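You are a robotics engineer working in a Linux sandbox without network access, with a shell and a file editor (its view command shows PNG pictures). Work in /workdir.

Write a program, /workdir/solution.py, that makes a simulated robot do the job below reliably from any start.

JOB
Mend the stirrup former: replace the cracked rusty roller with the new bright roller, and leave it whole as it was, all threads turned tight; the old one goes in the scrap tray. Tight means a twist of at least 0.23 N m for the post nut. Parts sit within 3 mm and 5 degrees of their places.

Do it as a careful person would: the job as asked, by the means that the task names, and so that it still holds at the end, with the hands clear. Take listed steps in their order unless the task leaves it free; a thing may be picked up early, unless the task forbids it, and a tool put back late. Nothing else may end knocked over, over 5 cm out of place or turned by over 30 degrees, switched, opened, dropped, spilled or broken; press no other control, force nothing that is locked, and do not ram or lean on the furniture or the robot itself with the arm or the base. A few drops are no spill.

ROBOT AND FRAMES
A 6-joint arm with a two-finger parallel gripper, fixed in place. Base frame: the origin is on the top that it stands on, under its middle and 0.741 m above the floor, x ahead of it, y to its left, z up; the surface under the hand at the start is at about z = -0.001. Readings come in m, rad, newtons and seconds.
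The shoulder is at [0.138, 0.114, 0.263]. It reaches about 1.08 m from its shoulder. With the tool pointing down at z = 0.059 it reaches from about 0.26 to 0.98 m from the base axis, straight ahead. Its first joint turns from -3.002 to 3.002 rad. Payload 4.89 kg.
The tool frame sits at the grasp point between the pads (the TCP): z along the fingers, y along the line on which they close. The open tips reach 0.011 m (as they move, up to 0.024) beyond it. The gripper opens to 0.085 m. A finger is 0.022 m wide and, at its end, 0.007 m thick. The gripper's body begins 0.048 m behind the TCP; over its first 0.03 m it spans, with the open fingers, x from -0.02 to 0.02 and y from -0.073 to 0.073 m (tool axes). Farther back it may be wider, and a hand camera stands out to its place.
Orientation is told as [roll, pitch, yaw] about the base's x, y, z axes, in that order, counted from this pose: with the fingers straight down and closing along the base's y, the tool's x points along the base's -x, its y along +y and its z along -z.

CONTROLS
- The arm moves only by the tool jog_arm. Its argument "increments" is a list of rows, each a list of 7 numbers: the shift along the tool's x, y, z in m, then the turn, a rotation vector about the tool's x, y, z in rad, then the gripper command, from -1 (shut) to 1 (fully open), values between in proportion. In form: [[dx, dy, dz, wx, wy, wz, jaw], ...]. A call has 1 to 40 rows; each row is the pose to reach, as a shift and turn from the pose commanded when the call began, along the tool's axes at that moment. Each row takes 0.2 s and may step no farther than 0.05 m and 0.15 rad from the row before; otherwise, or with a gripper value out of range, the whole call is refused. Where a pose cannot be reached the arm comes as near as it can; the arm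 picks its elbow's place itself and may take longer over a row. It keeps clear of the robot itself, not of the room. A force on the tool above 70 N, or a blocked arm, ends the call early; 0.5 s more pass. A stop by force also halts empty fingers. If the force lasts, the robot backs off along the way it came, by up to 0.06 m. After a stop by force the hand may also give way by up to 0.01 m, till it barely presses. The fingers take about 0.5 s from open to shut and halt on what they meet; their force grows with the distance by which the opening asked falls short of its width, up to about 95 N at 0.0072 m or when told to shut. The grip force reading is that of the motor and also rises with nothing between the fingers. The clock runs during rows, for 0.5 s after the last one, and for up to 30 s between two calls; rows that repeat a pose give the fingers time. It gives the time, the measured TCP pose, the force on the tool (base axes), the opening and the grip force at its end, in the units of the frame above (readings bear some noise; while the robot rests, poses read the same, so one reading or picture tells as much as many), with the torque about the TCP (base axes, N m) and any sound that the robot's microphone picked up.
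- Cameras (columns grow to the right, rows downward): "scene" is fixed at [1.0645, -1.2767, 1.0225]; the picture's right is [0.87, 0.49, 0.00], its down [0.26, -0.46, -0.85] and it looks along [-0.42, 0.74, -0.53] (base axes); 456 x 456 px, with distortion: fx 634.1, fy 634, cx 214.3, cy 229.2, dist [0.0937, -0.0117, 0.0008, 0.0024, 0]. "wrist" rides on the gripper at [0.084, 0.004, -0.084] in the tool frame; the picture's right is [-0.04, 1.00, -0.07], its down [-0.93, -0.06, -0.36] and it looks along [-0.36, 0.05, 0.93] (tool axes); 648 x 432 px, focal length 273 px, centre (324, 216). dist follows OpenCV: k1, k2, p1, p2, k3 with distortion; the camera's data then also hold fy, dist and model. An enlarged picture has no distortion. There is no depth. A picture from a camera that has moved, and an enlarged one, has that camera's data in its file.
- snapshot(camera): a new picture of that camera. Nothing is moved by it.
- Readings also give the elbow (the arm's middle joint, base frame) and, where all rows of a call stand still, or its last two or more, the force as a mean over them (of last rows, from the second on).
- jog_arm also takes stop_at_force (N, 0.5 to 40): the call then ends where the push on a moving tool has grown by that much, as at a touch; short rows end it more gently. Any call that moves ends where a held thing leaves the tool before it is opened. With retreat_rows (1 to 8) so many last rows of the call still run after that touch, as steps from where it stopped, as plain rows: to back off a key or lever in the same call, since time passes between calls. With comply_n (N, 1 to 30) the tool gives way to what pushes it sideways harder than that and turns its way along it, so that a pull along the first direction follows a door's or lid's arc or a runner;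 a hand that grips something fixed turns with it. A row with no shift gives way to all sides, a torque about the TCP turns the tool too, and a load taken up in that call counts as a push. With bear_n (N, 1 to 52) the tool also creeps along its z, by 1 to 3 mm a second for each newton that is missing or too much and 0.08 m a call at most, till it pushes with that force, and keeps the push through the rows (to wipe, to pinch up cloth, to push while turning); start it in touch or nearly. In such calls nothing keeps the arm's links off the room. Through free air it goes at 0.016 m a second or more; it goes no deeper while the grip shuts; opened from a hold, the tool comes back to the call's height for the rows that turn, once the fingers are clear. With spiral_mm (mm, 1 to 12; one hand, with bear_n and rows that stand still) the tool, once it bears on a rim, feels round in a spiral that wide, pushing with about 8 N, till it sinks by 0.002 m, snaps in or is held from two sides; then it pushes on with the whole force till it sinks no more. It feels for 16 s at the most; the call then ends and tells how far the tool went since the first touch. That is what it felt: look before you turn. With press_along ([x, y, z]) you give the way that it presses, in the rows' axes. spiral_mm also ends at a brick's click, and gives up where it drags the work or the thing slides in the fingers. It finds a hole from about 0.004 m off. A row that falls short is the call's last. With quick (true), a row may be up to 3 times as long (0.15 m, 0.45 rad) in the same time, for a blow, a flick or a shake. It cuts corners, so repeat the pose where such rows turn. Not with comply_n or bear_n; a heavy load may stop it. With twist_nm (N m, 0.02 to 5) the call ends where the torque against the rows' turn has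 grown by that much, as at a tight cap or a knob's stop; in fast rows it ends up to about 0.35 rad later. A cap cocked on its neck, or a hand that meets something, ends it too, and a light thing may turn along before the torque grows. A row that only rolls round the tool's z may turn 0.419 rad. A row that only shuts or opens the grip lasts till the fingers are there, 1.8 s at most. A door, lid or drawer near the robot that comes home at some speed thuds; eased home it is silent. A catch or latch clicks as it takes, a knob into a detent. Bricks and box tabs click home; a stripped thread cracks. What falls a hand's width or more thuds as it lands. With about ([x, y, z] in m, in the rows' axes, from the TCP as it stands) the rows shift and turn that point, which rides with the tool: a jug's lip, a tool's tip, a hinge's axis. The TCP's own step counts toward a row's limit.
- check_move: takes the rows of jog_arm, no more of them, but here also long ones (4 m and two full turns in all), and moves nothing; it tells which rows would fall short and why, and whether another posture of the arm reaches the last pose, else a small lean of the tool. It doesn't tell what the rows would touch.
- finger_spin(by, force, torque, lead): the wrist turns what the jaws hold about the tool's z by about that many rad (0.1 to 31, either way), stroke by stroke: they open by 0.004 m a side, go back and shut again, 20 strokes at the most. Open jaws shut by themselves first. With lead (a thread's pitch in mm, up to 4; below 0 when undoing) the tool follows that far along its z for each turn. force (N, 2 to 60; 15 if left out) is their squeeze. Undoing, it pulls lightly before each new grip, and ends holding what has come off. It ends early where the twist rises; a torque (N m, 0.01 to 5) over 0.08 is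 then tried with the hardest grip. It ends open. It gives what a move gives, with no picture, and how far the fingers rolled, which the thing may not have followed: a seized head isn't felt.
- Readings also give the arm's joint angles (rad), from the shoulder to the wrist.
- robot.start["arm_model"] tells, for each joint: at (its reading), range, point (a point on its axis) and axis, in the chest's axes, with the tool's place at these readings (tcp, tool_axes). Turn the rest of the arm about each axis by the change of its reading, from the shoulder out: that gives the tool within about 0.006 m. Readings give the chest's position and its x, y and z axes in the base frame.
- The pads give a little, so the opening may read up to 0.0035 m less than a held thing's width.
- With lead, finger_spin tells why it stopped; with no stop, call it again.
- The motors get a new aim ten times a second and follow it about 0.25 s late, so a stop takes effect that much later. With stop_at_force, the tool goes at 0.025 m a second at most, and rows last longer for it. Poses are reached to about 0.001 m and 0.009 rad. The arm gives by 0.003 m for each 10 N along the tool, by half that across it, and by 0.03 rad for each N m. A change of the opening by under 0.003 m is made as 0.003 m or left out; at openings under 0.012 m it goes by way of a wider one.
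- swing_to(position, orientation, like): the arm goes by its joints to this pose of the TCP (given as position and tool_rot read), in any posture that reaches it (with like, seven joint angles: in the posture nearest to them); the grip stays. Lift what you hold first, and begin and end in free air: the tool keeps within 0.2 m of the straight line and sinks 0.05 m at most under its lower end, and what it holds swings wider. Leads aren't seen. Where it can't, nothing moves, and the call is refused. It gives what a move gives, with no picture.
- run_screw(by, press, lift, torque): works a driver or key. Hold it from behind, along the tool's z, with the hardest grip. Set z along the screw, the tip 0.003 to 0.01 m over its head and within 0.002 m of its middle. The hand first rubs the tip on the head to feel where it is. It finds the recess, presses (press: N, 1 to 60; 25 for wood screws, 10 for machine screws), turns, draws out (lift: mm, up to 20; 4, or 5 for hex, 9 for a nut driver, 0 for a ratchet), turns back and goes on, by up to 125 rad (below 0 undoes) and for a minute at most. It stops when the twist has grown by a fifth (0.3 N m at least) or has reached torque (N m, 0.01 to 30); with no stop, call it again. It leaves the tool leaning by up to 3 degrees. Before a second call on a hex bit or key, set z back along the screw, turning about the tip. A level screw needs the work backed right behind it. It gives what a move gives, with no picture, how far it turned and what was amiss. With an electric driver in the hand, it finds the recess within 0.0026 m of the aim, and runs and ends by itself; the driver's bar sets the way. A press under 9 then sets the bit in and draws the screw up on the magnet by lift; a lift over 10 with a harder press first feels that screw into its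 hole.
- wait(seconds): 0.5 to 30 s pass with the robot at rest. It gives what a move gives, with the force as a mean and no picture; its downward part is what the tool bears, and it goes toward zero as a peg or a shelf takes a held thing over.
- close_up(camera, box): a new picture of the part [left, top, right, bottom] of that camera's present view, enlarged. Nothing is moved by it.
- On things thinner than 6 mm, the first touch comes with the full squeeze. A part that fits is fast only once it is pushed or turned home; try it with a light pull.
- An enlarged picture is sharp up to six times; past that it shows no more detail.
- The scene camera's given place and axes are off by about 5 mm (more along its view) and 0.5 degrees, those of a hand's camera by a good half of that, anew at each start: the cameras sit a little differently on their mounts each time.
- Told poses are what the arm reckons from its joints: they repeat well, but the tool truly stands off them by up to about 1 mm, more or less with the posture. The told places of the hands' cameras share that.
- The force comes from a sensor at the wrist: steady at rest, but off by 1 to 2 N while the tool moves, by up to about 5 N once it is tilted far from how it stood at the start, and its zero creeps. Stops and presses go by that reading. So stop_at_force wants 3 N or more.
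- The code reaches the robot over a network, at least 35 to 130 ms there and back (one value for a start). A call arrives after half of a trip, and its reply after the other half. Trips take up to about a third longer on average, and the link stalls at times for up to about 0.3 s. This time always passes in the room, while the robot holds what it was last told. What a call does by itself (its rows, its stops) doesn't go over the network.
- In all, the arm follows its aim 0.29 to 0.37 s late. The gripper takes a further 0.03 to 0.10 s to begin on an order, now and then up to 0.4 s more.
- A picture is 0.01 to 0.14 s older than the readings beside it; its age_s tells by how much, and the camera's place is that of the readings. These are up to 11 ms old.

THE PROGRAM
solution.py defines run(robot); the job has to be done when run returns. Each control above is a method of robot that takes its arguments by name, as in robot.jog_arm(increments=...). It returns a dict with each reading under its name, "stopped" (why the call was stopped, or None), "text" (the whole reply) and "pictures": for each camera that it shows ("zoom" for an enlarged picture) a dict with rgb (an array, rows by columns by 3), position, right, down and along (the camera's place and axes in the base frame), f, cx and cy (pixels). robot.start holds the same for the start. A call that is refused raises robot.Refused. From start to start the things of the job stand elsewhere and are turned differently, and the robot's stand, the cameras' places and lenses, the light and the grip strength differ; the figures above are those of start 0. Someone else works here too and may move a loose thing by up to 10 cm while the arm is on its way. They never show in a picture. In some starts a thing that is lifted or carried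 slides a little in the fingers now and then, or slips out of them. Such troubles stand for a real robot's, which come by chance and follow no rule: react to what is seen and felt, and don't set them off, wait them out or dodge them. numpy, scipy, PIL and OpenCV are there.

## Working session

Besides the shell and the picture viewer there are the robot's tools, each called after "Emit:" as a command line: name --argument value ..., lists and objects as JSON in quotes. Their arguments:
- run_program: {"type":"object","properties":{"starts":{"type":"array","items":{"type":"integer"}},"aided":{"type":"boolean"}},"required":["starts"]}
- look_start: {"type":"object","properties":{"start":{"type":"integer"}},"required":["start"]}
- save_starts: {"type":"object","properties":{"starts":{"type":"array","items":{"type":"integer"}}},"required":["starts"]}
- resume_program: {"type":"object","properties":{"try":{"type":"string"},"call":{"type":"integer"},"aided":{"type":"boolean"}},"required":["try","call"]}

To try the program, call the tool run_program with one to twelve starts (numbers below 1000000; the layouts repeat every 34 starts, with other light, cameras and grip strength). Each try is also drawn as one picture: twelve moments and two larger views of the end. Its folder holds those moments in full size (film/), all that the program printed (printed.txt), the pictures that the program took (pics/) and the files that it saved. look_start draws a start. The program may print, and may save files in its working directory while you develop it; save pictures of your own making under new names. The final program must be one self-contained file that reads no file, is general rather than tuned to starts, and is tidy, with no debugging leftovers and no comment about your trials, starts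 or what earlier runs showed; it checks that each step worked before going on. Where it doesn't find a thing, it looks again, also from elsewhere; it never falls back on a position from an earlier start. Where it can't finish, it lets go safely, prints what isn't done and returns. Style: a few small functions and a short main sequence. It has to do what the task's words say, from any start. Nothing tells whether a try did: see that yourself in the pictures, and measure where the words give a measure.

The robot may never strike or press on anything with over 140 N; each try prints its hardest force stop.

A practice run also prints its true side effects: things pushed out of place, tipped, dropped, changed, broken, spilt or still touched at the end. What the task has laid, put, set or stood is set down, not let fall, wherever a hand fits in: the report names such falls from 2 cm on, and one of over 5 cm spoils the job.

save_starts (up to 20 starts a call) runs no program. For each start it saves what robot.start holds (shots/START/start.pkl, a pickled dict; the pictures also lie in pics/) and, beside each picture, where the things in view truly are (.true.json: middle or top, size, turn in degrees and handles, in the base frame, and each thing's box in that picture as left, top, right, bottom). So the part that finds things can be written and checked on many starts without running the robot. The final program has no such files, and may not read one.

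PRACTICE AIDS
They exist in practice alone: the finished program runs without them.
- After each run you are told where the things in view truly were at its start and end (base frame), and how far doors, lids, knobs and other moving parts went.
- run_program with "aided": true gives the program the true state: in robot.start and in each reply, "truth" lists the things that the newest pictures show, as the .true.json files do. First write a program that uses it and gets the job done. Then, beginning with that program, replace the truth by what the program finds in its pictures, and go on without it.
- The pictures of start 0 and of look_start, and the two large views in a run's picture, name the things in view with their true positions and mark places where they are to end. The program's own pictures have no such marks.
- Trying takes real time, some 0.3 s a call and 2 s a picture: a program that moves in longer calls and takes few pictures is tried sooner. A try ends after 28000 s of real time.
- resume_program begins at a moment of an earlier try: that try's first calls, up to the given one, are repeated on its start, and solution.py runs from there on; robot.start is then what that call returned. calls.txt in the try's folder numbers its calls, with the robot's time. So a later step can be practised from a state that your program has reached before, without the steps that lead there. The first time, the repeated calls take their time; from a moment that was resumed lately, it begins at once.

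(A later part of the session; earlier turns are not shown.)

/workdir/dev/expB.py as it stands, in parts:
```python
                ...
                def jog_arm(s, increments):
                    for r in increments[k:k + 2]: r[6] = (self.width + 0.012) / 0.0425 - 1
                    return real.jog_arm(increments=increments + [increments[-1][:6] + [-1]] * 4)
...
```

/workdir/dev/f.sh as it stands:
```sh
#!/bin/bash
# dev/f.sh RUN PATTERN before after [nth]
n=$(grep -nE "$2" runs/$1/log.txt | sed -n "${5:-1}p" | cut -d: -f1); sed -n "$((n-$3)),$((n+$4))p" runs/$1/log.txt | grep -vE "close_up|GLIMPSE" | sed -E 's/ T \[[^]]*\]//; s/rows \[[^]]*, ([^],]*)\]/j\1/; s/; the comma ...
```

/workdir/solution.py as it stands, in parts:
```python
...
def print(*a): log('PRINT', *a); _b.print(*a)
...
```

```bash
cd /workdir && cat runs/046_start5/printed.txt | head -30; dev/f.sh 046_start5 "did not get down" 16 6
```

```text
Setback: the fingers did not get down beside the spanner.
Setback: the fingers did not get down beside the spanner.
Setback: the spanner slipped out of the fingers.
Setback: the bright roller slipped out of the fingers.
Setback: the nut slipped out of the fingers.
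The former is mended.
87 jog_arm 7 j-1.0 -> t 130.5 p [0.2309, -0.2853, 0.1167] r [-0.005, 0.0, -1.782] F [-0.4, -0.5, 0.0] w 0.0 g 26.0 stopped in row 7: the held thing left the tool
88 jog_arm 1 j-0.6706 -> t 131.6 p [0.2308, -0.2853, 0.1164] r [-0.005, 0.0, -1.782] F [-0.4, -0.9, 0.1] w 0.0141 g 0.0 
> stow_spanner
89 jog_arm 3 j-0.6706 -> t 133.0 p [0.2307, -0.2852, 0.1873] r [-0.004, -0.002, -1.782] F [0.6, -0.5, -0.1] w 0.0141 g 0.0 
90 jog_arm 10 j-0.6706 -> t 135.7 p [0.2393, -0.378, 0.1861] r [-0.002, -0.004, -3.055] F [0.2, -0.6, 0.4] w 0.0141 g 0.1 
92 jog_arm 3 j-0.6706 -> t 137.7 p [0.2247, -0.284, 0.1866] r [0.0, -0.002, -3.053] F [0.3, -0.5, 0.6] w 0.0141 g 0.1 
93 jog_arm 1 j-0.6706 -> t 138.7 p [0.2249, -0.2842, 0.1741] r [-0.002, -0.004, -3.053] F [0.3, -0.3, 0.7] w 0.0141 g 0.2 
  EXAMINE spanner low True score 0.44 err [ 0.09 -1.19 -0.21] tilt 9.2 (true 8)
> straddle spanner
95 jog_arm 6 j-0.2235 -> t 141.1 p [0.224, -0.2846, 0.1741] r [-0.002, -0.003, -2.332] F [-0.2, -0.7, 0.6] w 0.0328 g 0.1 
96 jog_arm 2 j-0.2235 -> t 142.2 p [0.2238, -0.2834, 0.1169] r [-0.003, -0.002, -2.335] F [-0.1, 0.0, 1.0] w 0.0328 g 0.0 
97 jog_arm 15 j-0.2235 5 -> t 145.9 p [0.2234, -0.2842, 0.042] r [-0.002, -0.004, -2.335] F [0.5, 0.0, 1.3] w 0.0328 g 0.1 
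98 jog_arm 9 j-0.2235 5 -> t 147.9 p [0.2234, -0.2845, 0.0335] r [-0.002, -0.004, -2.335] F [-0.1, -0.9, 0.8] w 0.0328 g 0.0 stopped in row 7: the force on the tool changed by as much as was asked
PRINT Setback: the fingers did not get down beside the spanner.
> stow_spanner
99 jog_arm 6 j-0.2235 -> t 149.8 p [0.2232, -0.2842, 0.1872] r [0.0, -0.003, -2.335] F [0.5, -0.4, 0.4] w 0.0328 g 0.0 
100 jog_arm 6 j-0.2235 -> t 151.8 p [0.2316, -0.3771, 0.1863] r [-0.007, 0.002, -3.051] F [-0.1, -0.1, 0.9] w 0.0328 g 0.1 
102 jog_arm 3 j-0.2235 -> t 153.8 p [0.2243, -0.2836, 0.1861] r [-0.004, 0.001, -3.049] F [0.3, -0.9, 1.3] w 0.0328 g 0.0 
```

```bash
cd /workdir && dev/f.sh 046_start162 "not gripped" 0 40 | cut -c1-170; echo; dev/f.sh 046_start5 "did not get down" 40 50 | cut -c1-200
```

```text
PRINT Setback: the nut was not gripped.
283 jog_arm 1 j-0.6706 -> t 583.6 p [0.4008, -0.2376, 0.019] r [-0.002, -0.005, 0.527] F [0.2, -0.4, 0.4] w 0.0141 g 0.0 
> screw_on
284 jog_arm 6 j-0.6706 -> t 585.6 p [0.4008, -0.2371, 0.1876] r [-0.003, -0.005, 0.527] F [0.2, -0.5, -0.4] w 0.0141 g 0.1 
285 jog_arm 3 j-0.6706 -> t 586.9 p [0.4638, -0.3056, 0.1875] r [0.005, 0.003, 0.75] F [0.6, -0.5, -0.8] w 0.0141 g 0.1 
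  EXAMINE nut low False score 0.23 err [63.42 42.13 -3.29] tilt 76.0 (true 0)
> search nut
287 jog_arm 5 j-0.6706 -> t 588.9 p [0.4635, -0.305, 0.3247] r [0.003, 0.003, 0.75] F [0.0, -0.7, -0.4] w 0.0141 g 0.2 
288 jog_arm 3 j-0.6706 -> t 590.2 p [0.4003, -0.2368, 0.325] r [-0.002, 0.002, 0.75] F [0.7, -0.5, 0.3] w 0.0141 g 0.0 
290 jog_arm 4 j-0.6706 -> t 594.1 p [0.4515, -0.3856, 0.3252] r [0.004, 0.002, 0.75] F [0.1, -0.7, 0.1] w 0.0141 g 0.1 
292 jog_arm 4 j-0.6706 -> t 596.0 p [0.3437, -0.2712, 0.3246] r [-0.004, 0.002, 0.75] F [0.0, -0.1, -0.2] w 0.0141 g 0.1 
293 jog_arm 1 j-0.6706 -> t 596.9 p [0.3438, -0.2713, 0.3057] r [0.0, 0.002, 0.751] F [0.4, -0.3, -0.2] w 0.0141 g 0.1 
  EXAMINE nut high True score 0.69 err [ 1.23 -0.63 -1.82] tilt 1.8 (true 0)
295 jog_arm 3 j-0.6706 -> t 598.5 p [0.4067, -0.3368, 0.3045] r [0.003, 0.002, 0.75] F [-0.1, -0.4, -0.3] w 0.0141 g 0.0 
296 jog_arm 3 j-0.6706 -> t 599.8 p [0.407, -0.3368, 0.1871] r [0.002, 0.002, 0.75] F [-0.2, -1.0, 0.0] w 0.0141 g 0.0 
298 jog_arm 3 j-0.6706 -> t 601.5 p [0.343, -0.2711, 0.1873] r [-0.004, 0.0, 0.759] F [0.6, -0.1, -0.4] w 0.0141 g 0.0 
299 jog_arm 2 j-0.6706 -> t 602.5 p [0.3433, -0.2703, 0.1168] r [0.0, 0.0, 0.759] F [-0.3, -0.6, -0.3] w 0.0141 g 0.0 
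  EXAMINE nut low True score 0.59 err [ 1.13 -0.31 -1.33] tilt 1.8 (true 0)
> straddle nut
301 jog_arm 1 j-0.2706 -> t 604.4 p [0.3432, -0.2695, 0.1168] r [-0.002, 0.0, 0.641] F [0.4, -0.8, 0.3] w 0.0307 g 0.0 
302 jog_arm 17 j-0.2706 5 -> t 608.5 p [0.3433, -0.2696, 0.0365] r [-0.002, 0.0, 0.641] F [0.6, 0.2, -0.1] w 0.0307 g 0.0 
303 jog_arm 9 j-0.2706 5 -> t 611.0 p [0.3432, -0.2698, 0.0201] r [-0.002, 0.0, 0.641] F [-0.5, -0.5, -0.1] w 0.0307 g 0.1 
304 jog_arm 1 j-0.6235 -> t 612.1 p [0.3432, -0.2698, 0.02] r [-0.002, 0.0, 0.641] F [-0.5, -0.5, -0.2] w 0.0166 g 7.2 
305 jog_arm 1 j-1.0 -> t 613.7 p [0.3432, -0.2699, 0.02] r [-0.002, 0.0, 0.641] F [-0.4, -0.5, 0.1] w 0.0166 g 71.8 
> put [ 0.41 -0.06  0.07]
306 jog_arm 9 j-1.0 -> t 616.2 p [0.3428, -0.2689, 0.1173] r [-0.002, 0.0, 0.641] F [0.2, -0.6, -0.2] w 0.0166 g 71.3 
307 jog_arm 8 j-1.0 -> t 618.5 p [0.4055, -0.063, 0.1171] r [-0.002, 0.0, 0.525] F [0.3, -0.5, -0.8] w 0.0166 g 71.4 
> check_hold
  HELD nut [-0.3   0.   21.51] fit [-5.3  -0.79 28.53] score 0.45 err [ 0.85 -0.05 -0.5 ] tilt 7.6 (true 0)
309 jog_arm 1 j-1.0 -> t 619.5 p [0.4055, -0.0634, 0.1172] r [-0.002, 0.0, 0.525] F [0.1, -0.5, -0.9] w 0.0166 g 71.4 

69 jog_arm 7 j-0.2094 -> t 104.8 p [0.2623, -0.3434, 0.3246] r [0.003, 0.004, -3.054] F [0.7, -0.7, 0.3] w 0.0332 g 0.1 
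71 jog_arm 3 j-0.2094 -> t 107.0 p [0.2451, -0.4447, 0.3248] r [-0.002, 0.001, -3.055] F [0.3, -0.3, 0.4] w 0.0332 g 0.1 
73 jog_arm 4 j-0.2094 -> t 109.2 p [0.23, -0.286, 0.3238] r [0.003, 0.002, -3.046] F [0.2, 0.0, 0.5] w 0.0332 g 0.0 
  EXAMINE spanner high True score 0.51 err [ 0.99 -0.93 -0.48] tilt 3.4 (true 2)
75 jog_arm 3 j-0.2094 -> t 111.1 p [0.2388, -0.3788, 0.325] r [-0.002, 0.002, -3.046] F [0.3, 0.0, 0.2] w 0.0332 g 0.0 
76 jog_arm 4 j-0.2094 -> t 112.6 p [0.2384, -0.3782, 0.1868] r [-0.002, 0.002, -3.046] F [0.4, -0.7, 0.7] w 0.0332 g 0.2 
78 jog_arm 3 j-0.2094 -> t 114.7 p [0.2313, -0.2858, 0.1869] r [0.003, 0.001, -3.046] F [0.1, -0.5, 0.7] w 0.0332 g 0.0 
79 jog_arm 1 j-0.2094 -> t 115.6 p [0.2314, -0.2864, 0.1742] r [0.0, 0.002, -3.046] F [0.6, -0.2, 0.8] w 0.0332 g 0.0 
  EXAMINE spanner low True score 0.53 err [ 1.49 -0.62  0.4 ] tilt 0.8 (true 2)
> straddle spanner
81 jog_arm 10 j-0.2235 -> t 118.8 p [0.2307, -0.286, 0.1741] r [0.002, 0.0, -1.78] F [0.3, 0.0, 0.0] w 0.0332 g 0.0 
82 jog_arm 2 j-0.2235 -> t 120.0 p [0.2309, -0.2859, 0.1164] r [-0.004, 0.0, -1.782] F [-0.1, -0.7, 1.1] w 0.0332 g 0.1 
83 jog_arm 15 j-0.2235 5 -> t 123.7 p [0.2309, -0.2857, 0.0449] r [-0.004, -0.001, -1.782] F [-0.1, 0.2, 1.3] w 0.0332 g 0.1 
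84 jog_arm 9 j-0.2235 5 -> t 126.0 p [0.2308, -0.286, 0.0336] r [-0.004, 0.0, -1.782] F [-0.1, 0.0, 1.3] w 0.0332 g 0.1 stopped in row 8: the force on the tool changed by as much as was asked
85 jog_arm 1 j-0.5765 -> t 127.1 p [0.2309, -0.2859, 0.0344] r [-0.005, 0.0, -1.782] F [0.2, 0.0, 3.9] w 0.0185 g 0.4 
86 jog_arm 1 j-1.0 -> t 128.2 p [0.2305, -0.2859, 0.0344] r [-0.007, 0.0, -1.782] F [-1.1, -0.4, 3.3] w 0.018 g 36.4 
87 jog_arm 7 j-1.0 -> t 130.5 p [0.2309, -0.2853, 0.1167] r [-0.005, 0.0, -1.782] F [-0.4, -0.5, 0.0] w 0.0 g 26.0 stopped in row 7: the held thing left the tool
88 jog_arm 1 j-0.6706 -> t 131.6 p [0.2308, -0.2853, 0.1164] r [-0.005, 0.0, -1.782] F [-0.4, -0.9, 0.1] w 0.0141 g 0.0 
> stow_spanner
89 jog_arm 3 j-0.6706 -> t 133.0 p [0.2307, -0.2852, 0.1873] r [-0.004, -0.002, -1.782] F [0.6, -0.5, -0.1] w 0.0141 g 0.0 
90 jog_arm 10 j-0.6706 -> t 135.7 p [0.2393, -0.378, 0.1861] r [-0.002, -0.004, -3.055] F [0.2, -0.6, 0.4] w 0.0141 g 0.1 
92 jog_arm 3 j-0.6706 -> t 137.7 p [0.2247, -0.284, 0.1866] r [0.0, -0.002, -3.053] F [0.3, -0.5, 0.6] w 0.0141 g 0.1 
93 jog_arm 1 j-0.6706 -> t 138.7 p [0.2249, -0.2842, 0.1741] r [-0.002, -0.004, -3.053] F [0.3, -0.3, 0.7] w 0.0141 g 0.2 
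  EXAMINE spanner low True score 0.44 err [ 0.09 -1.19 -0.21] tilt 9.2 (true 8)
> straddle spanner
95 jog_arm 6 j-0.2235 -> t 141.1 p [0.224, -0.2846, 0.1741] r [-0.002, -0.003, -2.332] F [-0.2, -0.7, 0.6] w 0.0328 g 0.1 
96 jog_arm 2 j-0.2235 -> t 142.2 p [0.2238, -0.2834, 0.1169] r [-0.003, -0.002, -2.335] F [-0.1, 0.0, 1.0] w 0.0328 g 0.0 
97 jog_arm 15 j-0.2235 5 -> t 145.9 p [0.2234, -0.2842, 0.042] r [-0.002, -0.004, -2.335] F [0.5, 0.0, 1.3] w 0.0328 g 0.1 
98 jog_arm 9 j-0.2235 5 -> t 147.9 p [0.2234, -0.2845, 0.0335] r [-0.002, -0.004, -2.335] F [-0.1, -0.9, 0.8] w 0.0328 g 0.0 stopped in row 7: the force on the tool changed by as much as was asked
PRINT Setback: the fingers did not get down beside the spanner.
> stow_spanner
99 jog_arm 6 j-0.2235 -> t 149.8 p [0.2232, -0.2842, 0.1872] r [0.0, -0.003, -2.335] F [0.5, -0.4, 0.4] w 0.0328 g 0.0 
100 jog_arm 6 j-0.2235 -> t 151.8 p [0.2316, -0.3771, 0.1863] r [-0.007, 0.002, -3.051] F [-0.1, -0.1, 0.9] w 0.0328 g 0.1 
102 jog_arm 3 j-0.2235 -> t 153.8 p [0.2243, -0.2836, 0.1861] r [-0.004, 0.001, -3.049] F [0.3, -0.9, 1.3] w 0.0328 g 0.0 
103 jog_arm 1 j-0.2235 -> t 154.8 p [0.2242, -0.2839, 0.1742] r [-0.007, 0.002, -3.049] F [0.8, -0.8, 0.3] w 0.0328 g 0.1 
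  EXAMINE spanner low True score 0.48 err [ 0.22 -1.3   1.05] tilt 8.4 (true 8)
> straddle spanner
105 jog_arm 6 j-0.2235 -> t 157.2 p [0.2344, -0.2738, 0.1742] r [-0.005, -0.002, -2.338] F [0.7, -0.6, 0.7] w 0.0328 g 0.1 
106 jog_arm 2 j-0.2235 -> t 158.3 p [0.2338, -0.273, 0.1172] r [-0.007, 0.0, -2.341] F [0.7, -0.4, 0.9] w 0.0328 g 0.0 
107 jog_arm 15 j-0.2235 5 -> t 162.0 p [0.2338, -0.2733, 0.0433] r [-0.005, 0.0, -2.34] F [-0.1, -0.3, 1.2] w 0.0328 g 0.0 
108 jog_arm 9 j-0.2235 5 -> t 164.2 p [0.2339, -0.2734, 0.0334] r [-0.007, 0.0, -2.341] F [0.3, -0.5, 0.0] w 0.0328 g 0.0 stopped in row 8: the force on the tool changed by as much as was asked
PRINT Setback: the fingers did not get down beside the spanner.
> stow_spanner
109 jog_arm 6 j-0.2235 -> t 166.1 p [0.2339, -0.2734, 0.187] r [-0.005, 0.0, -2.341] F [0.1, -0.5, 0.1] w 0.0328 g 0.0 
110 jog_arm 6 j-0.2235 -> t 168.1 p [0.2326, -0.3775, 0.1862] r [-0.007, -0.002, -3.048] F [0.7, -0.3, 0.0] w 0.0328 g 0.0 
112 jog_arm 3 j-0.2235 -> t 170.1 p [0.2238, -0.2868, 0.1863] r [-0.004, 0.0, -3.054] F [0.7, -0.8, 0.3] w 0.0328 g 0.0 
113 jog_arm 1 j-0.2235 -> t 171.0 p [0.2241, -0.2871, 0.174] r [-0.007, -0.002, -3.054] F [0.4, -0.6, 0.9] w 0.0328 g 0.0 
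  EXAMINE spanner low True score 0.46 err [ 0.24 -1.34  0.53] tilt 9.0 (true 8)
> straddle spanner
115 jog_arm 6 j-0.2235 -> t 173.4 p [0.2136, -0.2958, 0.1737] r [-0.005, 0.002, -2.339] F [0.4, -0.3, 0.6] w 0.0328 g 0.0 
116 jog_arm 2 j-0.2235 -> t 174.6 p [0.2135, -0.2955, 0.1169] r [-0.005, 0.002, -2.34] F [1.0, -0.5, 0.6] w 0.0328 g 0.1 
117 jog_arm 15 j-0.2235 5 -> t 178.3 p [0.2134, -0.2952, 0.0431] r [-0.005, 0.0, -2.34] F [-0.1, -0.8, 0.5] w 0.0328 g 0.1 
118 jog_arm 9 j-0.2235 5 -> t 180.8 p [0.2133, -0.2953, 0.0264] r [-0.005, 0.002, -2.34] F [0.5, -0.5, 1.1] w 0.0328 g 0.1 
119 jog_arm 1 j-0.5765 -> t 182.0 p [0.2104, -0.2932, 0.0264] r [-0.012, 0.0, -2.335] F [-9.2, 3.7, 0.8] w 0.0191 g 4.7 
120 jog_arm 1 j-1.0 -> t 183.1 p [0.2097, -0.2931, 0.0264] r [-0.014, -0.002, -2.33] F [-11.3, 3.6, 0.5] w 0.0176 g 35.9 
> put [ 0.23 -0.29  0.01]
121 jog_arm 8 j-1.0 -> t 185.5 p [0.2129, -0.2942, 0.1164] r [-0.002, 0.002, -2.333] F [-0.5, -0.7, -0.5] w 0.0176 g 35.7 
122 jog_arm 5 j-1.0 -> t 187.2 p [0.2311, -0.2865, 0.1171] r [0.0, -0.089, -1.786] F [0.0, -0.3, -0.3] w 0.0176 g 36.2 
123 jog_arm 1 j-1.0 -> t 188.2 p [0.2284, -0.3004, 0.1166] r [0.0, -0.089, -1.784] F [-0.1, -0.3, -0.6] w 0.0176 g 35.8 
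124 jog_arm 20 j-1.0 5 -> t 192.9 p [0.2279, -0.3004, 0.0375] r [0.0, -0.089, -1.784] F [0.3, -0.2, -0.4] w 0.0176 g 36.1 
125 jog_arm 13 j-1.0 5 -> t 195.6 p [0.2279, -0.3007, 0.03] r [0.0, -0.087, -1.784] F [0.1, -0.3, 0.1] w 0.0176 g 36.4 stopped in row 10: the force on the tool changed by as much as was asked
126 jog_arm 1 j-0.2565 -> t 196.7 p [0.228, -0.301, 0.03] r [0.0, -0.089, -1.784] F [0.1, -0.9, 0.7] w 0.0317 g 0.0 
127 jog_arm 6 j-0.2565 -> t 198.7 p [0.2285, -0.2999, 0.187] r [0.002, -0.091, -1.784] F [-0.4, -0.4, 0.1] w 0.0317 g 0.0 
128 jog_arm 10 j-0.2565 -> t 201.4 p [0.2394, -0.3788, 0.1866] r [0.004, -0.003, -3.049] F [0.0, 0.0, 0.5] w 0.0317 g 0.1 
130 jog_arm 3 j-0.2565 -> t 203.5 p [0.2314, -0.2861, 0.1868] r [0.007, -0.003, -3.049] F [0.0, -0.9, 0.4] w 0.0317 g 0.1 
131 jog_arm 1 j-0.2565 -> t 204.4 p [0.2314, -0.2866, 0.1739] r [0.003, -0.004, -3.049] F [0.7, -0.2, 0.3] w 0.0317 g 0.1 
  EXAMINE spanner low True score 0.54 err [ 1.36 -1.32  0.63] tilt 2.2 (true 2)
PRINT Setback: the spanner slipped out of the fingers.
> loosen_nut
133 jog_arm 1 j-0.2565 -> t 205.8 p [0.2317, -0.2864, 0.1872] r [0.003, -0.004, -3.049] F [0.7, -0.3, 0.1] w 0.0317 g 0.0 
134 jog_arm 11 j-0.2565 -> t 208.8 p [0.3534, -0.6789, 0.1876] r [0.0, -0.003, -3.049] F [-0.1, 0.1, 0.3] w 0.0317 g 0.1 
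```

```bash
cd /workdir && cp dev/main.py solution.py && cp dev/main.py dev/main_047.py && python3 -c "import ast;ast.parse(open('solution.py').read())" && grep -nE "truth|open\(|pickle|np\.load|imwrite|save" solution.py; echo ok
```

```text
ok
```

Emit:
run_program --starts '[170,171,172,174,175,179,181,182,184,185,187,188]'

```text
start 170: the program ran to its end; ended at 774 s after 312 calls; force stops 0; side effects: none; picture: runs/047_start170/film.png
truly, at the start (base frame, m): bright roller middle [0.32, -0.12, 0.015], turned -118.0 degrees; brass collar middle [0.345, 0.083, 0.059], turned -40.0 degrees; post nut middle [0.345, 0.083, 0.069], turned -40.0 degrees; cracked rusty roller middle [0.345, 0.083, 0.036], turned -40.0 degrees; mend tray top [0.542, -0.163, 0.003], turned -45.0 degrees; stirrup former lever middle [0.29, 0.158, 0.018], turned to 0.0 degrees (shut 0.0, open 100.0); leaflet middle [0.678, 0.123, 0.132], turned -42.0 degrees; combination spanner middle [0.622, -0.035, 0.018], turned -49.0 degrees; scrap tray middle [0.542, -0.163, 0.016], turned -45.0 degrees
truly, at the end (base frame, m): bright roller middle [0.346, 0.083, 0.036], turned -77.0 degrees; brass collar middle [0.345, 0.083, 0.059], turned -45.0 degrees; post nut middle [0.345, 0.083, 0.069], turned -11.0 degrees; cracked rusty roller middle [0.543, -0.162, 0.019], turned -40.0 degrees; mend tray top [0.542, -0.163, 0.003], turned -45.0 degrees; scrap tray middle [0.542, -0.163, 0.016], turned -45.0 degrees; combination spanner middle [0.622, -0.035, 0.018], turned -49.0 degrees; leaflet middle [0.678, 0.123, 0.132], turned -42.0 degrees
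truly, parts that move: stirrup former lever turns from 0 (shut) to 100 (open) degrees: 0 at the start, 0 to 0 on the way, 0 at the end
Setback: the nut slipped out of the fingers.
The former is mended.

start 171: the program ran to its end; ended at 724 s after 273 calls; force stops 0; side effects: none; picture: runs/047_start171/film.png
truly, at the start (base frame, m): bright roller middle [0.564, -0.189, 0.014], turned 57.0 degrees; brass collar middle [0.439, -0.054, 0.058], turned -40.0 degrees; post nut middle [0.439, -0.054, 0.068], turned -40.0 degrees; cracked rusty roller middle [0.439, -0.054, 0.035], turned -40.0 degrees; mend tray top [0.515, -0.334, 0.002], turned -48.0 degrees; scrap tray middle [0.515, -0.334, 0.015], turned -48.0 degrees
truly, at the end (base frame, m): bright roller middle [0.439, -0.053, 0.035], turned 57.0 degrees; brass collar middle [0.44, -0.054, 0.058], turned -41.0 degrees; post nut middle [0.439, -0.054, 0.068], turned -68.0 degrees; cracked rusty roller middle [0.516, -0.333, 0.018], turned -40.0 degrees; mend tray top [0.515, -0.334, 0.002], turned -48.0 degrees; scrap tray middle [0.515, -0.334, 0.015], turned -48.0 degrees; combination spanner middle [0.737, -0.189, 0.016], turned -62.0 degrees
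truly, parts that move: stirrup former lever turns from 0 (shut) to 100 (open) degrees: 0 at the start, 0 to 0 on the way, 0 at the end
The former is mended.

start 172: the program ran to its end; ended at 887 s after 341 calls; force stops 0; side effects: none; picture: runs/047_start172/film.png
truly, at the start (base frame, m): bright roller middle [0.498, -0.204, 0.014], turned 130.0 degrees; brass collar middle [0.418, -0.053, 0.058], turned -43.0 degrees; post nut middle [0.418, -0.053, 0.068], turned -43.0 degrees; cracked rusty roller middle [0.418, -0.053, 0.035], turned -43.0 degrees; mend tray top [0.56, -0.375, 0.002], turned -34.0 degrees; leaflet middle [0.76, 0.091, 0.13], turned -45.0 degrees; stirrup former lever middle [0.367, 0.026, 0.017], turned to 0.0 degrees (shut 0.0, open 100.0); combination spanner middle [0.676, -0.187, 0.016], turned -43.0 degrees
truly, at the end (base frame, m): bright roller middle [0.418, -0.053, 0.035], turned 130.0 degrees; brass collar middle [0.418, -0.053, 0.058], turned -43.0 degrees; post nut middle [0.418, -0.053, 0.068], turned -1.0 degrees; cracked rusty roller middle [0.562, -0.375, 0.018], turned -44.0 degrees; mend tray top [0.56, -0.375, 0.002], turned -34.0 degrees; combination spanner middle [0.676, -0.187, 0.016], turned -43.0 degrees; leaflet middle [0.76, 0.091, 0.13], turned -45.0 degrees; scrap tray middle [0.56, -0.375, 0.015], turned -34.0 degrees
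truly, parts that move: stirrup former lever turns from 0 (shut) to 100 (open) degrees: 0 at the start, 0 to 0 on the way, 0 at the end
The former is mended.

start 174: the program ran to its end; ended at 754 s after 286 calls; force stops 0; side effects: none; picture: runs/047_start174/film.png
truly, at the start (base frame, m): bright roller middle [0.357, -0.296, 0.012], turned 133.0 degrees; brass collar middle [0.361, -0.128, 0.057], turned -43.0 degrees; post nut middle [0.361, -0.128, 0.067], turned -43.0 degrees; cracked rusty roller middle [0.361, -0.128, 0.034], turned -43.0 degrees; mend tray top [0.464, -0.413, 0.0], turned -179.0 degrees; scrap tray middle [0.464, -0.413, 0.014], turned -179.0 degrees
truly, at the end (base frame, m): bright roller middle [0.361, -0.128, 0.034], turned 132.0 degrees; brass collar middle [0.36, -0.128, 0.057], turned -43.0 degrees; post nut middle [0.361, -0.128, 0.067], turned -74.0 degrees; cracked rusty roller middle [0.464, -0.412, 0.016], turned -43.0 degrees; mend tray top [0.464, -0.413, 0.0], turned -179.0 degrees; scrap tray middle [0.464, -0.413, 0.014], turned -179.0 degrees; combination spanner middle [0.591, -0.229, 0.015], turned -28.0 degrees
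truly, parts that move: stirrup former lever turns from 0 (shut) to 100 (open) degrees: 0 at the start, 0 to 0 on the way, 0 at the end
The former is mended.

start 175: the program ran to its end; ended at 742 s after 273 calls; force stops 0; side effects: none; picture: runs/047_start175/film.png
truly, at the start (base frame, m): bright roller middle [0.366, -0.353, 0.01], turned 81.0 degrees; brass collar middle [0.346, -0.587, 0.054], turned 96.0 degrees; post nut middle [0.346, -0.587, 0.064], turned 96.0 degrees; cracked rusty roller middle [0.346, -0.587, 0.032], turned 96.0 degrees; mend tray top [0.501, -0.349, -0.002], turned 107.0 degrees; leaflet middle [0.018, -0.614, 0.127], turned 90.0 degrees; combination spanner middle [0.228, -0.293, 0.013], turned 79.0 degrees; stirrup former lever middle [0.332, -0.68, 0.013], turned to 0.0 degrees (shut 0.0, open 100.0)
truly, at the end (base frame, m): bright roller middle [0.346, -0.587, 0.032], turned 82.0 degrees; brass collar middle [0.347, -0.588, 0.054], turned 96.0 degrees; post nut middle [0.346, -0.587, 0.064], turned -67.0 degrees; cracked rusty roller middle [0.498, -0.35, 0.014], turned 95.0 degrees; mend tray top [0.501, -0.349, -0.002], turned 107.0 degrees; scrap tray middle [0.501, -0.349, 0.012], turned 107.0 degrees; combination spanner middle [0.228, -0.293, 0.013], turned 79.0 degrees
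truly, parts that move: stirrup former lever turns from 0 (shut) to 100 (open) degrees: 0 at the start, 0 to 0 on the way, 0 at the end
The former is mended.

start 179: the program ran to its end; ended at 878 s after 340 calls; force stops 0; side effects: none; picture: runs/047_start179/film.png
truly, at the start (base frame, m): bright roller middle [0.414, -0.041, 0.015], turned 159.0 degrees; brass collar middle [0.623, -0.081, 0.059], turned -176.0 degrees; post nut middle [0.623, -0.081, 0.069], turned -176.0 degrees; cracked rusty roller middle [0.623, -0.081, 0.037], turned -176.0 degrees; mend tray top [0.475, 0.127, 0.003], turned 107.0 degrees; leaflet middle [0.402, -0.426, 0.132], turned 178.0 degrees; combination spanner middle [0.349, -0.179, 0.018], turned -176.0 degrees
truly, at the end (base frame, m): bright roller middle [0.623, -0.081, 0.037], turned 160.0 degrees; brass collar middle [0.623, -0.081, 0.059], turned -176.0 degrees; post nut middle [0.623, -0.081, 0.069], turned 53.0 degrees; cracked rusty roller middle [0.474, 0.126, 0.019], turned -176.0 degrees; mend tray top [0.475, 0.127, 0.003], turned 107.0 degrees; combination spanner middle [0.35, -0.18, 0.018], turned -175.0 degrees; leaflet middle [0.402, -0.426, 0.132], turned 178.0 degrees
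truly, parts that move: stirrup former lever turns from 0 (shut) to 100 (open) degrees: 0 at the start, 0 to 0 on the way, 0 at the end
The former is mended.

start 181: the program ran to its end; ended at 915 s after 371 calls; force stops 0; side effects: none; picture: runs/047_start181/film.png
truly, at the start (base frame, m): bright roller middle [0.485, -0.48, 0.008], turned 14.0 degrees; brass collar middle [0.313, -0.61, 0.052], turned 91.0 degrees; post nut middle [0.313, -0.61, 0.062], turned 91.0 degrees; cracked rusty roller middle [0.313, -0.61, 0.029], turned 91.0 degrees; mend tray top [0.363, -0.291, -0.004], turned 100.0 degrees; leaflet middle [0.022, -0.553, 0.124], turned 78.0 degrees; stirrup former lever middle [0.292, -0.701, 0.011], turned to 0.0 degrees (shut 0.0, open 100.0); combination spanner middle [0.216, -0.328, 0.01], turned 79.0 degrees; scrap tray middle [0.363, -0.291, 0.009], turned 100.0 degrees
truly, at the end (base frame, m): bright roller middle [0.313, -0.61, 0.029], turned 14.0 degrees; brass collar middle [0.313, -0.61, 0.052], turned 91.0 degrees; post nut middle [0.313, -0.61, 0.062], turned -67.0 degrees; cracked rusty roller middle [0.36, -0.291, 0.012], turned 91.0 degrees; mend tray top [0.363, -0.291, -0.004], turned 100.0 degrees; combination spanner middle [0.216, -0.329, 0.01], turned 79.0 degrees; scrap tray middle [0.363, -0.291, 0.009], turned 100.0 degrees; leaflet middle [0.022, -0.553, 0.124], turned 78.0 degrees
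truly, parts that move: stirrup former lever turns from 0 (shut) to 100 (open) degrees: 0 at the start, 0 to 0 on the way, 0 at the end
Setback: the collar was not gripped.
The former is mended.

start 182: the program ran to its end; ended at 839 s after 338 calls; force stops 0; side effects: none; picture: runs/047_start182/film.png
truly, at the start (base frame, m): bright roller middle [0.586, -0.223, 0.013], turned -108.0 degrees; brass collar middle [0.43, -0.063, 0.057], turned -50.0 degrees; post nut middle [0.43, -0.063, 0.067], turned -50.0 degrees; cracked rusty roller middle [0.43, -0.063, 0.035], turned -50.0 degrees; mend tray top [0.486, -0.345, 0.001], turned -64.0 degrees; scrap tray middle [0.486, -0.345, 0.015], turned -64.0 degrees
truly, at the end (base frame, m): bright roller middle [0.431, -0.063, 0.035], turned -108.0 degrees; brass collar middle [0.431, -0.063, 0.057], turned -51.0 degrees; post nut middle [0.43, -0.063, 0.067], turned -3.0 degrees; cracked rusty roller middle [0.487, -0.342, 0.017], turned -50.0 degrees; mend tray top [0.486, -0.345, 0.001], turned -64.0 degrees; combination spanner middle [0.673, -0.213, 0.016], turned -46.0 degrees; leaflet middle [0.725, 0.0, 0.13], turned -52.0 degrees; scrap tray middle [0.486, -0.345, 0.015], turned -64.0 degrees
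truly, parts that move: stirrup former lever turns from 0 (shut) to 100 (open) degrees: 0 at the start, 0 to 0 on the way, 0 at the end
The former is mended.

start 184: the program ran to its end; ended at 759 s after 302 calls; force stops 0; side effects: none; picture: runs/047_start184/film.png
truly, at the start (base frame, m): bright roller middle [0.146, 0.611, 0.012], turned 1.0 degrees; brass collar middle [0.287, 0.596, 0.056], turned -91.0 degrees; post nut middle [0.287, 0.596, 0.066], turned -91.0 degrees; cracked rusty roller middle [0.287, 0.596, 0.034], turned -91.0 degrees; mend tray top [0.235, 0.381, 0.0], turned -150.0 degrees; leaflet middle [0.54, 0.42, 0.129], turned -94.0 degrees; combination spanner middle [0.37, 0.334, 0.015], turned -88.0 degrees; scrap tray middle [0.235, 0.381, 0.014], turned -150.0 degrees; stirrup former lever middle [0.311, 0.687, 0.015], turned to 0.0 degrees (shut 0.0, open 100.0)
truly, at the end (base frame, m): bright roller middle [0.287, 0.596, 0.034], turned 1.0 degrees; brass collar middle [0.287, 0.596, 0.056], turned -90.0 degrees; post nut middle [0.287, 0.596, 0.066], turned 45.0 degrees; cracked rusty roller middle [0.237, 0.38, 0.016], turned -90.0 degrees; mend tray top [0.235, 0.381, 0.0], turned -150.0 degrees; scrap tray middle [0.235, 0.381, 0.014], turned -150.0 degrees; combination spanner middle [0.37, 0.334, 0.015], turned -88.0 degrees; leaflet middle [0.54, 0.42, 0.129], turned -94.0 degrees; stirrup former lever middle [0.311, 0.687, 0.015], turned to 0.0 degrees (shut 0.0, open 100.0)
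truly, parts that move: stirrup former lever turns from 0 (shut) to 100 (open) degrees: 0 at the start, 0 to 0 on the way, 0 at the end
Setback: the bright roller was not gripped.
The former is mended.

start 185: the program ran to its end; ended at 848 s after 338 calls; force stops 0; side effects: none; picture: runs/047_start185/film.png
truly, at the start (base frame, m): bright roller middle [0.339, -0.29, 0.014], turned 124.0 degrees; brass collar middle [0.323, -0.098, 0.058], turned -45.0 degrees; post nut middle [0.323, -0.098, 0.068], turned -45.0 degrees; cracked rusty roller middle [0.323, -0.098, 0.035], turned -45.0 degrees; mend tray top [0.462, -0.442, 0.002], turned -32.0 degrees; leaflet middle [0.65, -0.015, 0.13], turned -47.0 degrees; stirrup former lever middle [0.274, -0.018, 0.017], turned to 0.0 degrees (shut 0.0, open 100.0); combination spanner middle [0.577, -0.24, 0.016], turned -45.0 degrees
truly, at the end (base frame, m): bright roller middle [0.323, -0.099, 0.035], turned 164.0 degrees; brass collar middle [0.322, -0.098, 0.058], turned -45.0 degrees; post nut middle [0.323, -0.098, 0.068], turned -3.0 degrees; cracked rusty roller middle [0.463, -0.441, 0.018], turned -84.0 degrees; mend tray top [0.462, -0.442, 0.002], turned -32.0 degrees; combination spanner middle [0.577, -0.24, 0.016], turned -50.0 degrees; leaflet middle [0.65, -0.015, 0.13], turned -47.0 degrees; scrap tray middle [0.462, -0.442, 0.015], turned -32.0 degrees
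truly, parts that move: stirrup former lever turns from 0 (shut) to 100 (open) degrees: 0 at the start, 0 to 0 on the way, 0 at the end
The former is mended.

start 187: the program ran to its end; ended at 834 s after 348 calls; force stops 0; side effects: none; picture: runs/047_start187/film.png
truly, at the start (base frame, m): bright roller middle [0.525, -0.27, 0.011], turned 66.0 degrees; brass collar middle [0.398, -0.108, 0.055], turned -38.0 degrees; post nut middle [0.398, -0.108, 0.065], turned -38.0 degrees; cracked rusty roller middle [0.398, -0.108, 0.033], turned -38.0 degrees; mend tray top [0.458, -0.365, -0.001], turned -62.0 degrees; leaflet middle [0.69, 0.051, 0.128], turned -49.0 degrees; stirrup former lever middle [0.34, -0.033, 0.014], turned to 0.0 degrees (shut 0.0, open 100.0); combination spanner middle [0.667, -0.219, 0.014], turned -38.0 degrees
truly, at the end (base frame, m): bright roller middle [0.398, -0.107, 0.033], turned 66.0 degrees; brass collar middle [0.398, -0.108, 0.055], turned -39.0 degrees; post nut middle [0.398, -0.108, 0.065], turned -8.0 degrees; cracked rusty roller middle [0.459, -0.363, 0.015], turned -38.0 degrees; mend tray top [0.458, -0.365, -0.001], turned -62.0 degrees; combination spanner middle [0.67, -0.22, 0.014], turned -44.0 degrees; leaflet middle [0.69, 0.051, 0.128], turned -49.0 degrees; scrap tray middle [0.458, -0.365, 0.013], turned -62.0 degrees
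truly, parts that move: stirrup former lever turns from 0 (shut) to 100 (open) degrees: 0 at the start, 0 to 0 on the way, 0 at the end
Setback: the nut slipped out of the fingers.
The former is mended.

start 188: the program ran to its end; ended at 722 s after 281 calls; force stops 0; side effects: none; picture: runs/047_start188/film.png
truly, at the start (base frame, m): bright roller middle [0.341, -0.181, 0.016], turned 1.0 degrees; brass collar middle [0.415, -0.034, 0.06], turned -45.0 degrees; post nut middle [0.415, -0.034, 0.07], turned -45.0 degrees; cracked rusty roller middle [0.415, -0.034, 0.037], turned -45.0 degrees; mend tray top [0.505, -0.257, 0.004], turned 108.0 degrees; scrap tray middle [0.505, -0.257, 0.017], turned 108.0 degrees
truly, at the end (base frame, m): bright roller middle [0.415, -0.035, 0.037], turned 1.0 degrees; brass collar middle [0.415, -0.034, 0.06], turned -45.0 degrees; post nut middle [0.415, -0.034, 0.07], turned -69.0 degrees; cracked rusty roller middle [0.506, -0.255, 0.02], turned -45.0 degrees; mend tray top [0.505, -0.257, 0.004], turned 108.0 degrees; scrap tray middle [0.505, -0.257, 0.017], turned 108.0 degrees; combination spanner middle [0.671, -0.174, 0.018], turned -44.0 degrees; leaflet middle [0.761, 0.02, 0.132], turned -46.0 degrees
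truly, parts that move: stirrup former lever turns from 0 (shut) to 100 (open) degrees: 0 at the start, 0 to 0 on the way, 0 at the end
The former is mended.
```

```bash
cd /workdir && ls runs/047_start170; for d in runs/047_*; do echo "== $d"; grep -n "twist_nm" $d/calls.txt | tail -1 | cut -c1-60,  2>/dev/null; grep -n "twist" $d/calls.txt | tail -1 | sed -E 's/\[\[.*\]\]//' | cut -c1-300; done
```

```text
calls.txt
film
film.png
pics
printed.txt
solution.py
== runs/047_start170
== runs/047_start171
== runs/047_start172
== runs/047_start174
== runs/047_start175
== runs/047_start179
== runs/047_start181
== runs/047_start182
== runs/047_start184
== runs/047_start185
== runs/047_start187
== runs/047_start188
```

View /workdir/runs/047_start187/film.png

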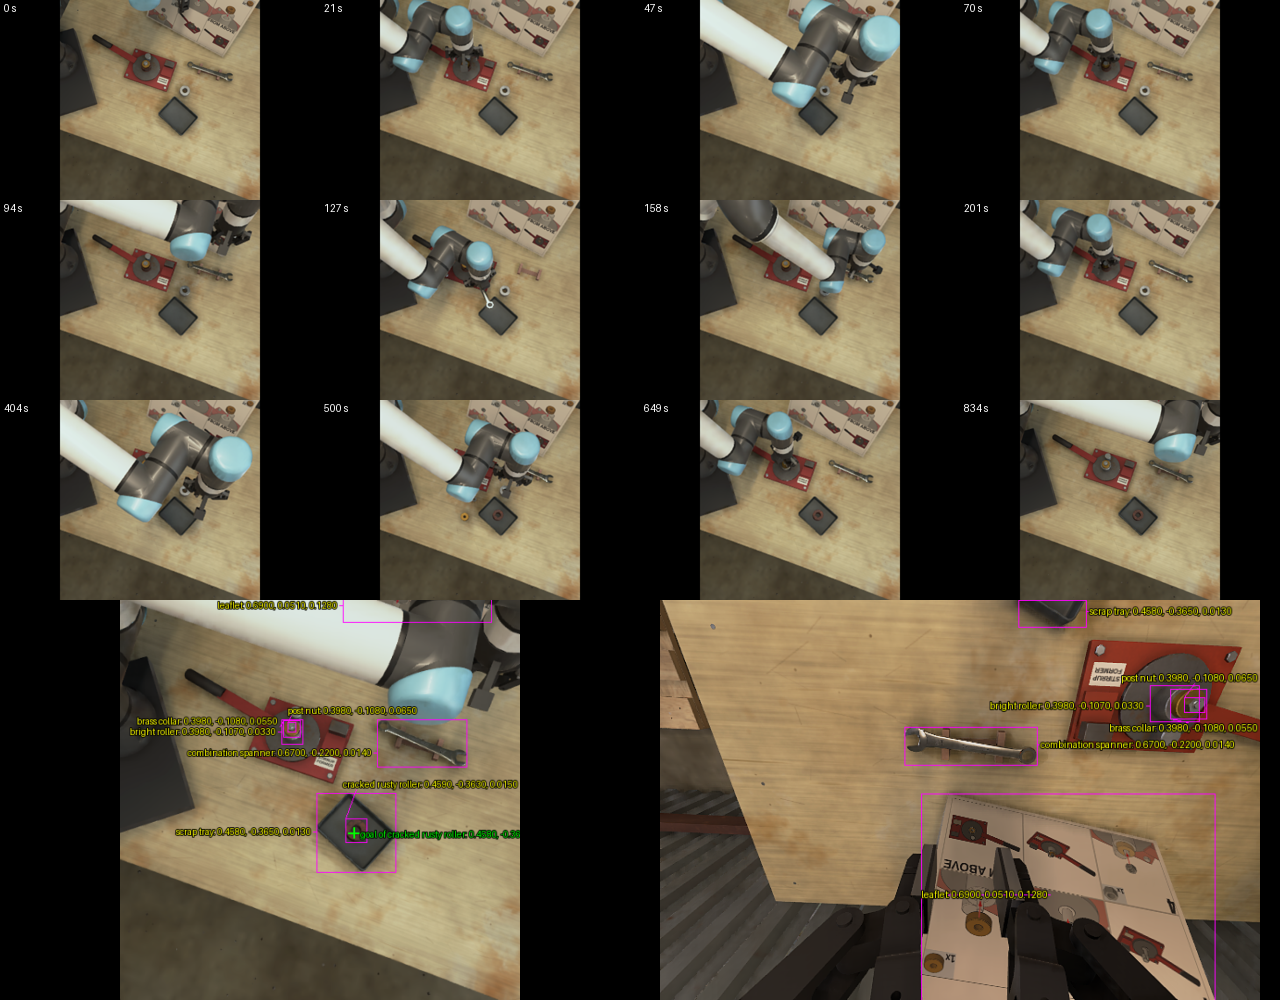

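```bash
cd /workdir && tail -45 runs/047_start187/calls.txt | cut -c1-160; for d in runs/046_*; do echo == $d; n=$(grep -n "^> scrap" $d/log.txt | tail -1 | cut -d: -f1); sed -n "$((n-6)),$((n))p" $d/log.txt | sed -E 's/rows \[[^]]*\]//' | cut -c1-260; done
```

```text
304 724.5 s jog_arm
305 751.3 s finger_spin
306 752.2 s jog_arm
307 753.1 s jog_arm
308 786.7 s finger_spin
309 787.8 s jog_arm
310 789.3 s jog_arm
311 794.0 s jog_arm
312 794.1 s close_up
313 795.7 s jog_arm
314 796.8 s jog_arm
315 796.9 s close_up
316 798.6 s jog_arm
317 799.9 s jog_arm
318 802.2 s jog_arm
319 803.3 s jog_arm
320 804.4 s jog_arm
321 805.6 s jog_arm
322 806.7 s jog_arm
323 808.2 s jog_arm
324 810.8 s jog_arm
325 810.9 s close_up
326 812.4 s jog_arm
327 813.3 s jog_arm
328 813.4 s close_up
329 814.6 s jog_arm
330 815.9 s jog_arm
331 816.0 s close_up
332 817.8 s jog_arm
333 818.9 s jog_arm
334 819.0 s close_up
335 820.6 s jog_arm
336 821.9 s jog_arm
337 822.0 s close_up
338 823.5 s jog_arm
339 824.4 s jog_arm
340 824.5 s close_up
341 825.7 s jog_arm
342 828.0 s jog_arm
343 828.1 s close_up
344 830.1 s jog_arm
345 831.0 s jog_arm
346 831.1 s close_up
347 833.3 s jog_arm
348 834.2 s jog_arm
== runs/046_start152
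328 jog_arm 1  -> t 824.5 p [0.3572, -0.0244, 0.087] r [0.004, 0.0, 0.429] F [-0.8, 0.9, 2.2] T [-0.04, 0.07, -0.04] w 0.017 g 3.2 
329 jog_arm 1  -> t 825.4 p [0.3572, -0.0244, 0.087] r [0.004, 0.0, 0.429] F [0.4, 0.3, 0.4] T [-0.09, 0.09, -0.02] w 0.0166 g 45.3 
330 jog_arm 20  0.4 -> t 826.4 p [0.3573, -0.0244, 0.087] r [0.001, 0.0, 0.417] F [0.5, -0.1, 0.6] T [-0.02, 0.02, -0.05] w 0.017 g 45.8 stopped in row 3: the torque grew by the amount asked; the commanded pose is now the measured one
  TWIST (-0.5, 0.4) False 0.017
STATE 330
331 jog_arm 1  -> t 827.5 p [0.3573, -0.0244, 0.087] r [0.001, 0.0, 0.419] F [0.3, 0.0, 0.6] T [-0.01, 0.03, -0.04] w 0.0311 g 0.0 
> scrap
== runs/046_start162
349 jog_arm 1  -> t 831.0 p [0.4054, -0.063, 0.0873] r [-0.007, -0.005, 0.362] F [-0.1, 1.1, -0.1] T [0.0, 0.06, 0.02] w 0.0166 g 8.5 
350 jog_arm 1  -> t 832.1 p [0.4054, -0.063, 0.0873] r [-0.007, -0.005, 0.362] F [1.2, -1.3, -0.1] T [0.39, -0.22, 0.17] w 0.0166 g 86.1 
351 jog_arm 20  0.4 -> t 833.2 p [0.4054, -0.063, 0.0873] r [-0.007, -0.005, 0.352] F [1.1, -1.4, -0.1] T [0.32, -0.19, -0.33] w 0.0166 g 85.8 stopped in row 3: the torque grew by the amount asked; the commanded pose is now the measured one
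  TWIST (-0.5, 0.4) False 0.0166
STATE 351
352 jog_arm 1  -> t 834.3 p [0.4054, -0.063, 0.0872] r [-0.007, -0.005, 0.361] F [0.1, 0.1, -0.1] T [-0.03, 0.02, 0.03] w 0.0307 g 0.1 
> scrap
== runs/046_start17
250 jog_arm 1  -> t 693.3 p [0.3979, -0.1076, 0.0876] r [0.005, 0.002, 0.384] F [0.6, -0.9, 0.9] T [0.19, 0.13, 0.03] w 0.0172 g 5.9 
251 jog_arm 1  -> t 694.4 p [0.3979, -0.1076, 0.0876] r [0.005, 0.002, 0.384] F [-0.1, -0.6, 0.7] T [0.18, -0.03, -0.05] w 0.0168 g 66.6 
252 jog_arm 20  0.4 -> t 695.5 p [0.3979, -0.1075, 0.0876] r [0.005, 0.002, 0.374] F [1.0, -1.5, 1.1] T [0.41, -0.01, -0.16] w 0.0172 g 67.1 stopped in row 3: the torque grew by the amount asked; the commanded pose is now the measured one
  TWIST (-0.5, 0.4) False 0.0172
STATE 252
253 jog_arm 1  -> t 696.6 p [0.3979, -0.1075, 0.0876] r [0.005, 0.002, 0.384] F [0.0, -1.2, 1.0] T [0.17, 0.01, 0.02] w 0.0309 g 0.0 
> scrap
== runs/046_start5
372 jog_arm 1  -> t 895.3 p [0.3457, -0.5875, 0.0872] r [-0.007, -0.009, -2.705] F [0.5, -2.2, 1.4] T [0.05, -0.05, 0.0] w 0.0172 g 1.3 
373 jog_arm 1  -> t 896.7 p [0.3457, -0.5875, 0.0872] r [-0.007, -0.009, -2.705] F [-0.5, -0.2, 2.4] T [0.15, -0.08, 0.01] w 0.0172 g 35.5 
374 jog_arm 20  0.4 -> t 897.9 p [0.3458, -0.5875, 0.0872] r [-0.007, -0.01, -2.729] F [-0.4, -0.7, 1.5] T [0.11, -0.12, -0.08] w 0.0172 g 35.7 stopped in row 3: the torque grew by the amount asked; the commanded pose is now the measured one
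  TWIST (-0.5, 0.4) False 0.0172
STATE 374
375 jog_arm 1  -> t 899.2 p [0.3458, -0.5874, 0.0871] r [-0.007, -0.01, -2.728] F [-0.3, -0.2, 1.3] T [0.04, -0.07, 0.0] w 0.0312 g 0.0 
> scrap
```

```bash
cd /workdir; cat > dev/probe.py <<'EOF'
def run(robot):
    print("width", robot.start["width"], "grip", robot.start["finger_force"], "T", robot.start["torque"])
    out = []
    for k in range(22):
        r = robot.jog_arm(increments=[[0, 0, 0, 0, 0, -0.008, -1]] * 2)
        out.append((round(r["tool_rot"][2] - robot.start["tool_rot"][2], 3), r["torque"][2]))
    print("undoing: (yaw, torque z)", out)
    print("peak", max(abs(t) for _, t in out))
EOF
cp dev/probe.py solution.py
for d in runs/047_*; do n=$(grep finger_spin $d/calls.txt | tail -1 | cut -d' ' -f1); echo "$d last spin $n: $(awk -v n=$n '$1>n && $1<=n+19 {printf "%s%s ", $1, ($4=="close_up"?"C":"")}' $d/calls.txt)"; done
```

```text
runs/047_start170 last spin 278: 279 280 281 282C 283 284 285C 286 287 288 289 290 291 292 293 294 295C 296 297 
runs/047_start171 last spin 239: 240 241 242 243C 244 245 246C 247 248 249 250 251 252 253 254 255 256C 257 258 
runs/047_start172 last spin 301: 302 303 304 305C 306 307 308C 309 310 311 312 313 314 315 316 317 318C 319 320 
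runs/047_start174 last spin 252: 253 254 255 256C 257 258 259C 260 261 262 263 264 265 266 267 268 269C 270 271 
runs/047_start175 last spin 239: 240 241 242 243C 244 245 246C 247 248 249 250 251 252 253 254 255 256C 257 258 
runs/047_start179 last spin 300: 301 302 303 304C 305 306 307C 308 309 310 311 312 313 314 315 316 317C 318 319 
runs/047_start181 last spin 331: 332 333 334 335C 336 337 338C 339 340 341 342 343 344 345 346 347 348C 349 350 
runs/047_start182 last spin 298: 299 300 301 302C 303 304 305C 306 307 308 309 310 311 312 313 314 315C 316 317 
runs/047_start184 last spin 268: 269 270 271 272C 273 274 275C 276 277 278 279 280 281 282 283 284 285C 286 287 
runs/047_start185 last spin 298: 299 300 301 302C 303 304 305C 306 307 308 309 310 311 312 313 314 315C 316 317 
runs/047_start187 last spin 308: 309 310 311 312C 313 314 315C 316 317 318 319 320 321 322 323 324 325C 326 327 
runs/047_start188 last spin 247: 248 249 250 251C 252 253 254C 255 256 257 258 259 260 261 262 263 264C 265 266 
```

Emit:
resume_program --try "047_start187" --call 321

```text
start 187: the program ran to its end; ended at 830 s after 22 calls; force stops 0; side effects: mend nut is still touched; picture: runs/048_start187/film.png
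truly, at the start (base frame, m): bright roller middle [0.525, -0.27, 0.011], turned 66.0 degrees; brass collar middle [0.398, -0.108, 0.055], turned -38.0 degrees; post nut middle [0.398, -0.108, 0.065], turned -38.0 degrees; cracked rusty roller middle [0.398, -0.108, 0.033], turned -38.0 degrees; mend tray top [0.458, -0.365, -0.001], turned -62.0 degrees; leaflet middle [0.69, 0.051, 0.128], turned -49.0 degrees; stirrup former lever middle [0.34, -0.033, 0.014], turned to 0.0 degrees (shut 0.0, open 100.0); combination spanner middle [0.667, -0.219, 0.014], turned -38.0 degrees
truly, at the end (base frame, m): bright roller middle [0.398, -0.107, 0.033], turned 66.0 degrees; brass collar middle [0.398, -0.108, 0.055], turned -37.0 degrees; post nut middle [0.398, -0.108, 0.065], turned -1.0 degrees; cracked rusty roller middle [0.459, -0.363, 0.015], turned -38.0 degrees; mend tray top [0.458, -0.365, -0.001], turned -62.0 degrees; stirrup former lever middle [0.34, -0.033, 0.014], turned to 0.0 degrees (shut 0.0, open 100.0); scrap tray middle [0.458, -0.365, 0.013], turned -62.0 degrees; combination spanner middle [0.67, -0.22, 0.014], turned -44.0 degrees; leaflet middle [0.69, 0.051, 0.128], turned -49.0 degrees
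truly, parts that move: stirrup former lever turns from 0 (shut) to 100 (open) degrees: 0 at the start, 0 to 0 on the way, 0 at the end
width 0.0172 grip 30.9 T [0.23, -0.09, -0.16]
undoing: (yaw, torque z) [(0.016, -0.11), (0.021, -0.13), (0.026, -0.28), (0.032, -0.11), (0.04, -0.4), (0.049, -0.34), (0.058, -0.29), (0.066, -0.4), (0.072, -0.15), (0.079, -0.31), (0.087, -0.31), (0.096, -0.38), (0.107, -0.34), (0.112, -0.14), (0.119, -0.25), (0.129, -0.35), (0.138, -0.31), (0.147, -0.35), (0.152, -0.18), (0.161, -0.37), (0.171, -0.23), (0.176, -0.26)]
peak 0.4
```

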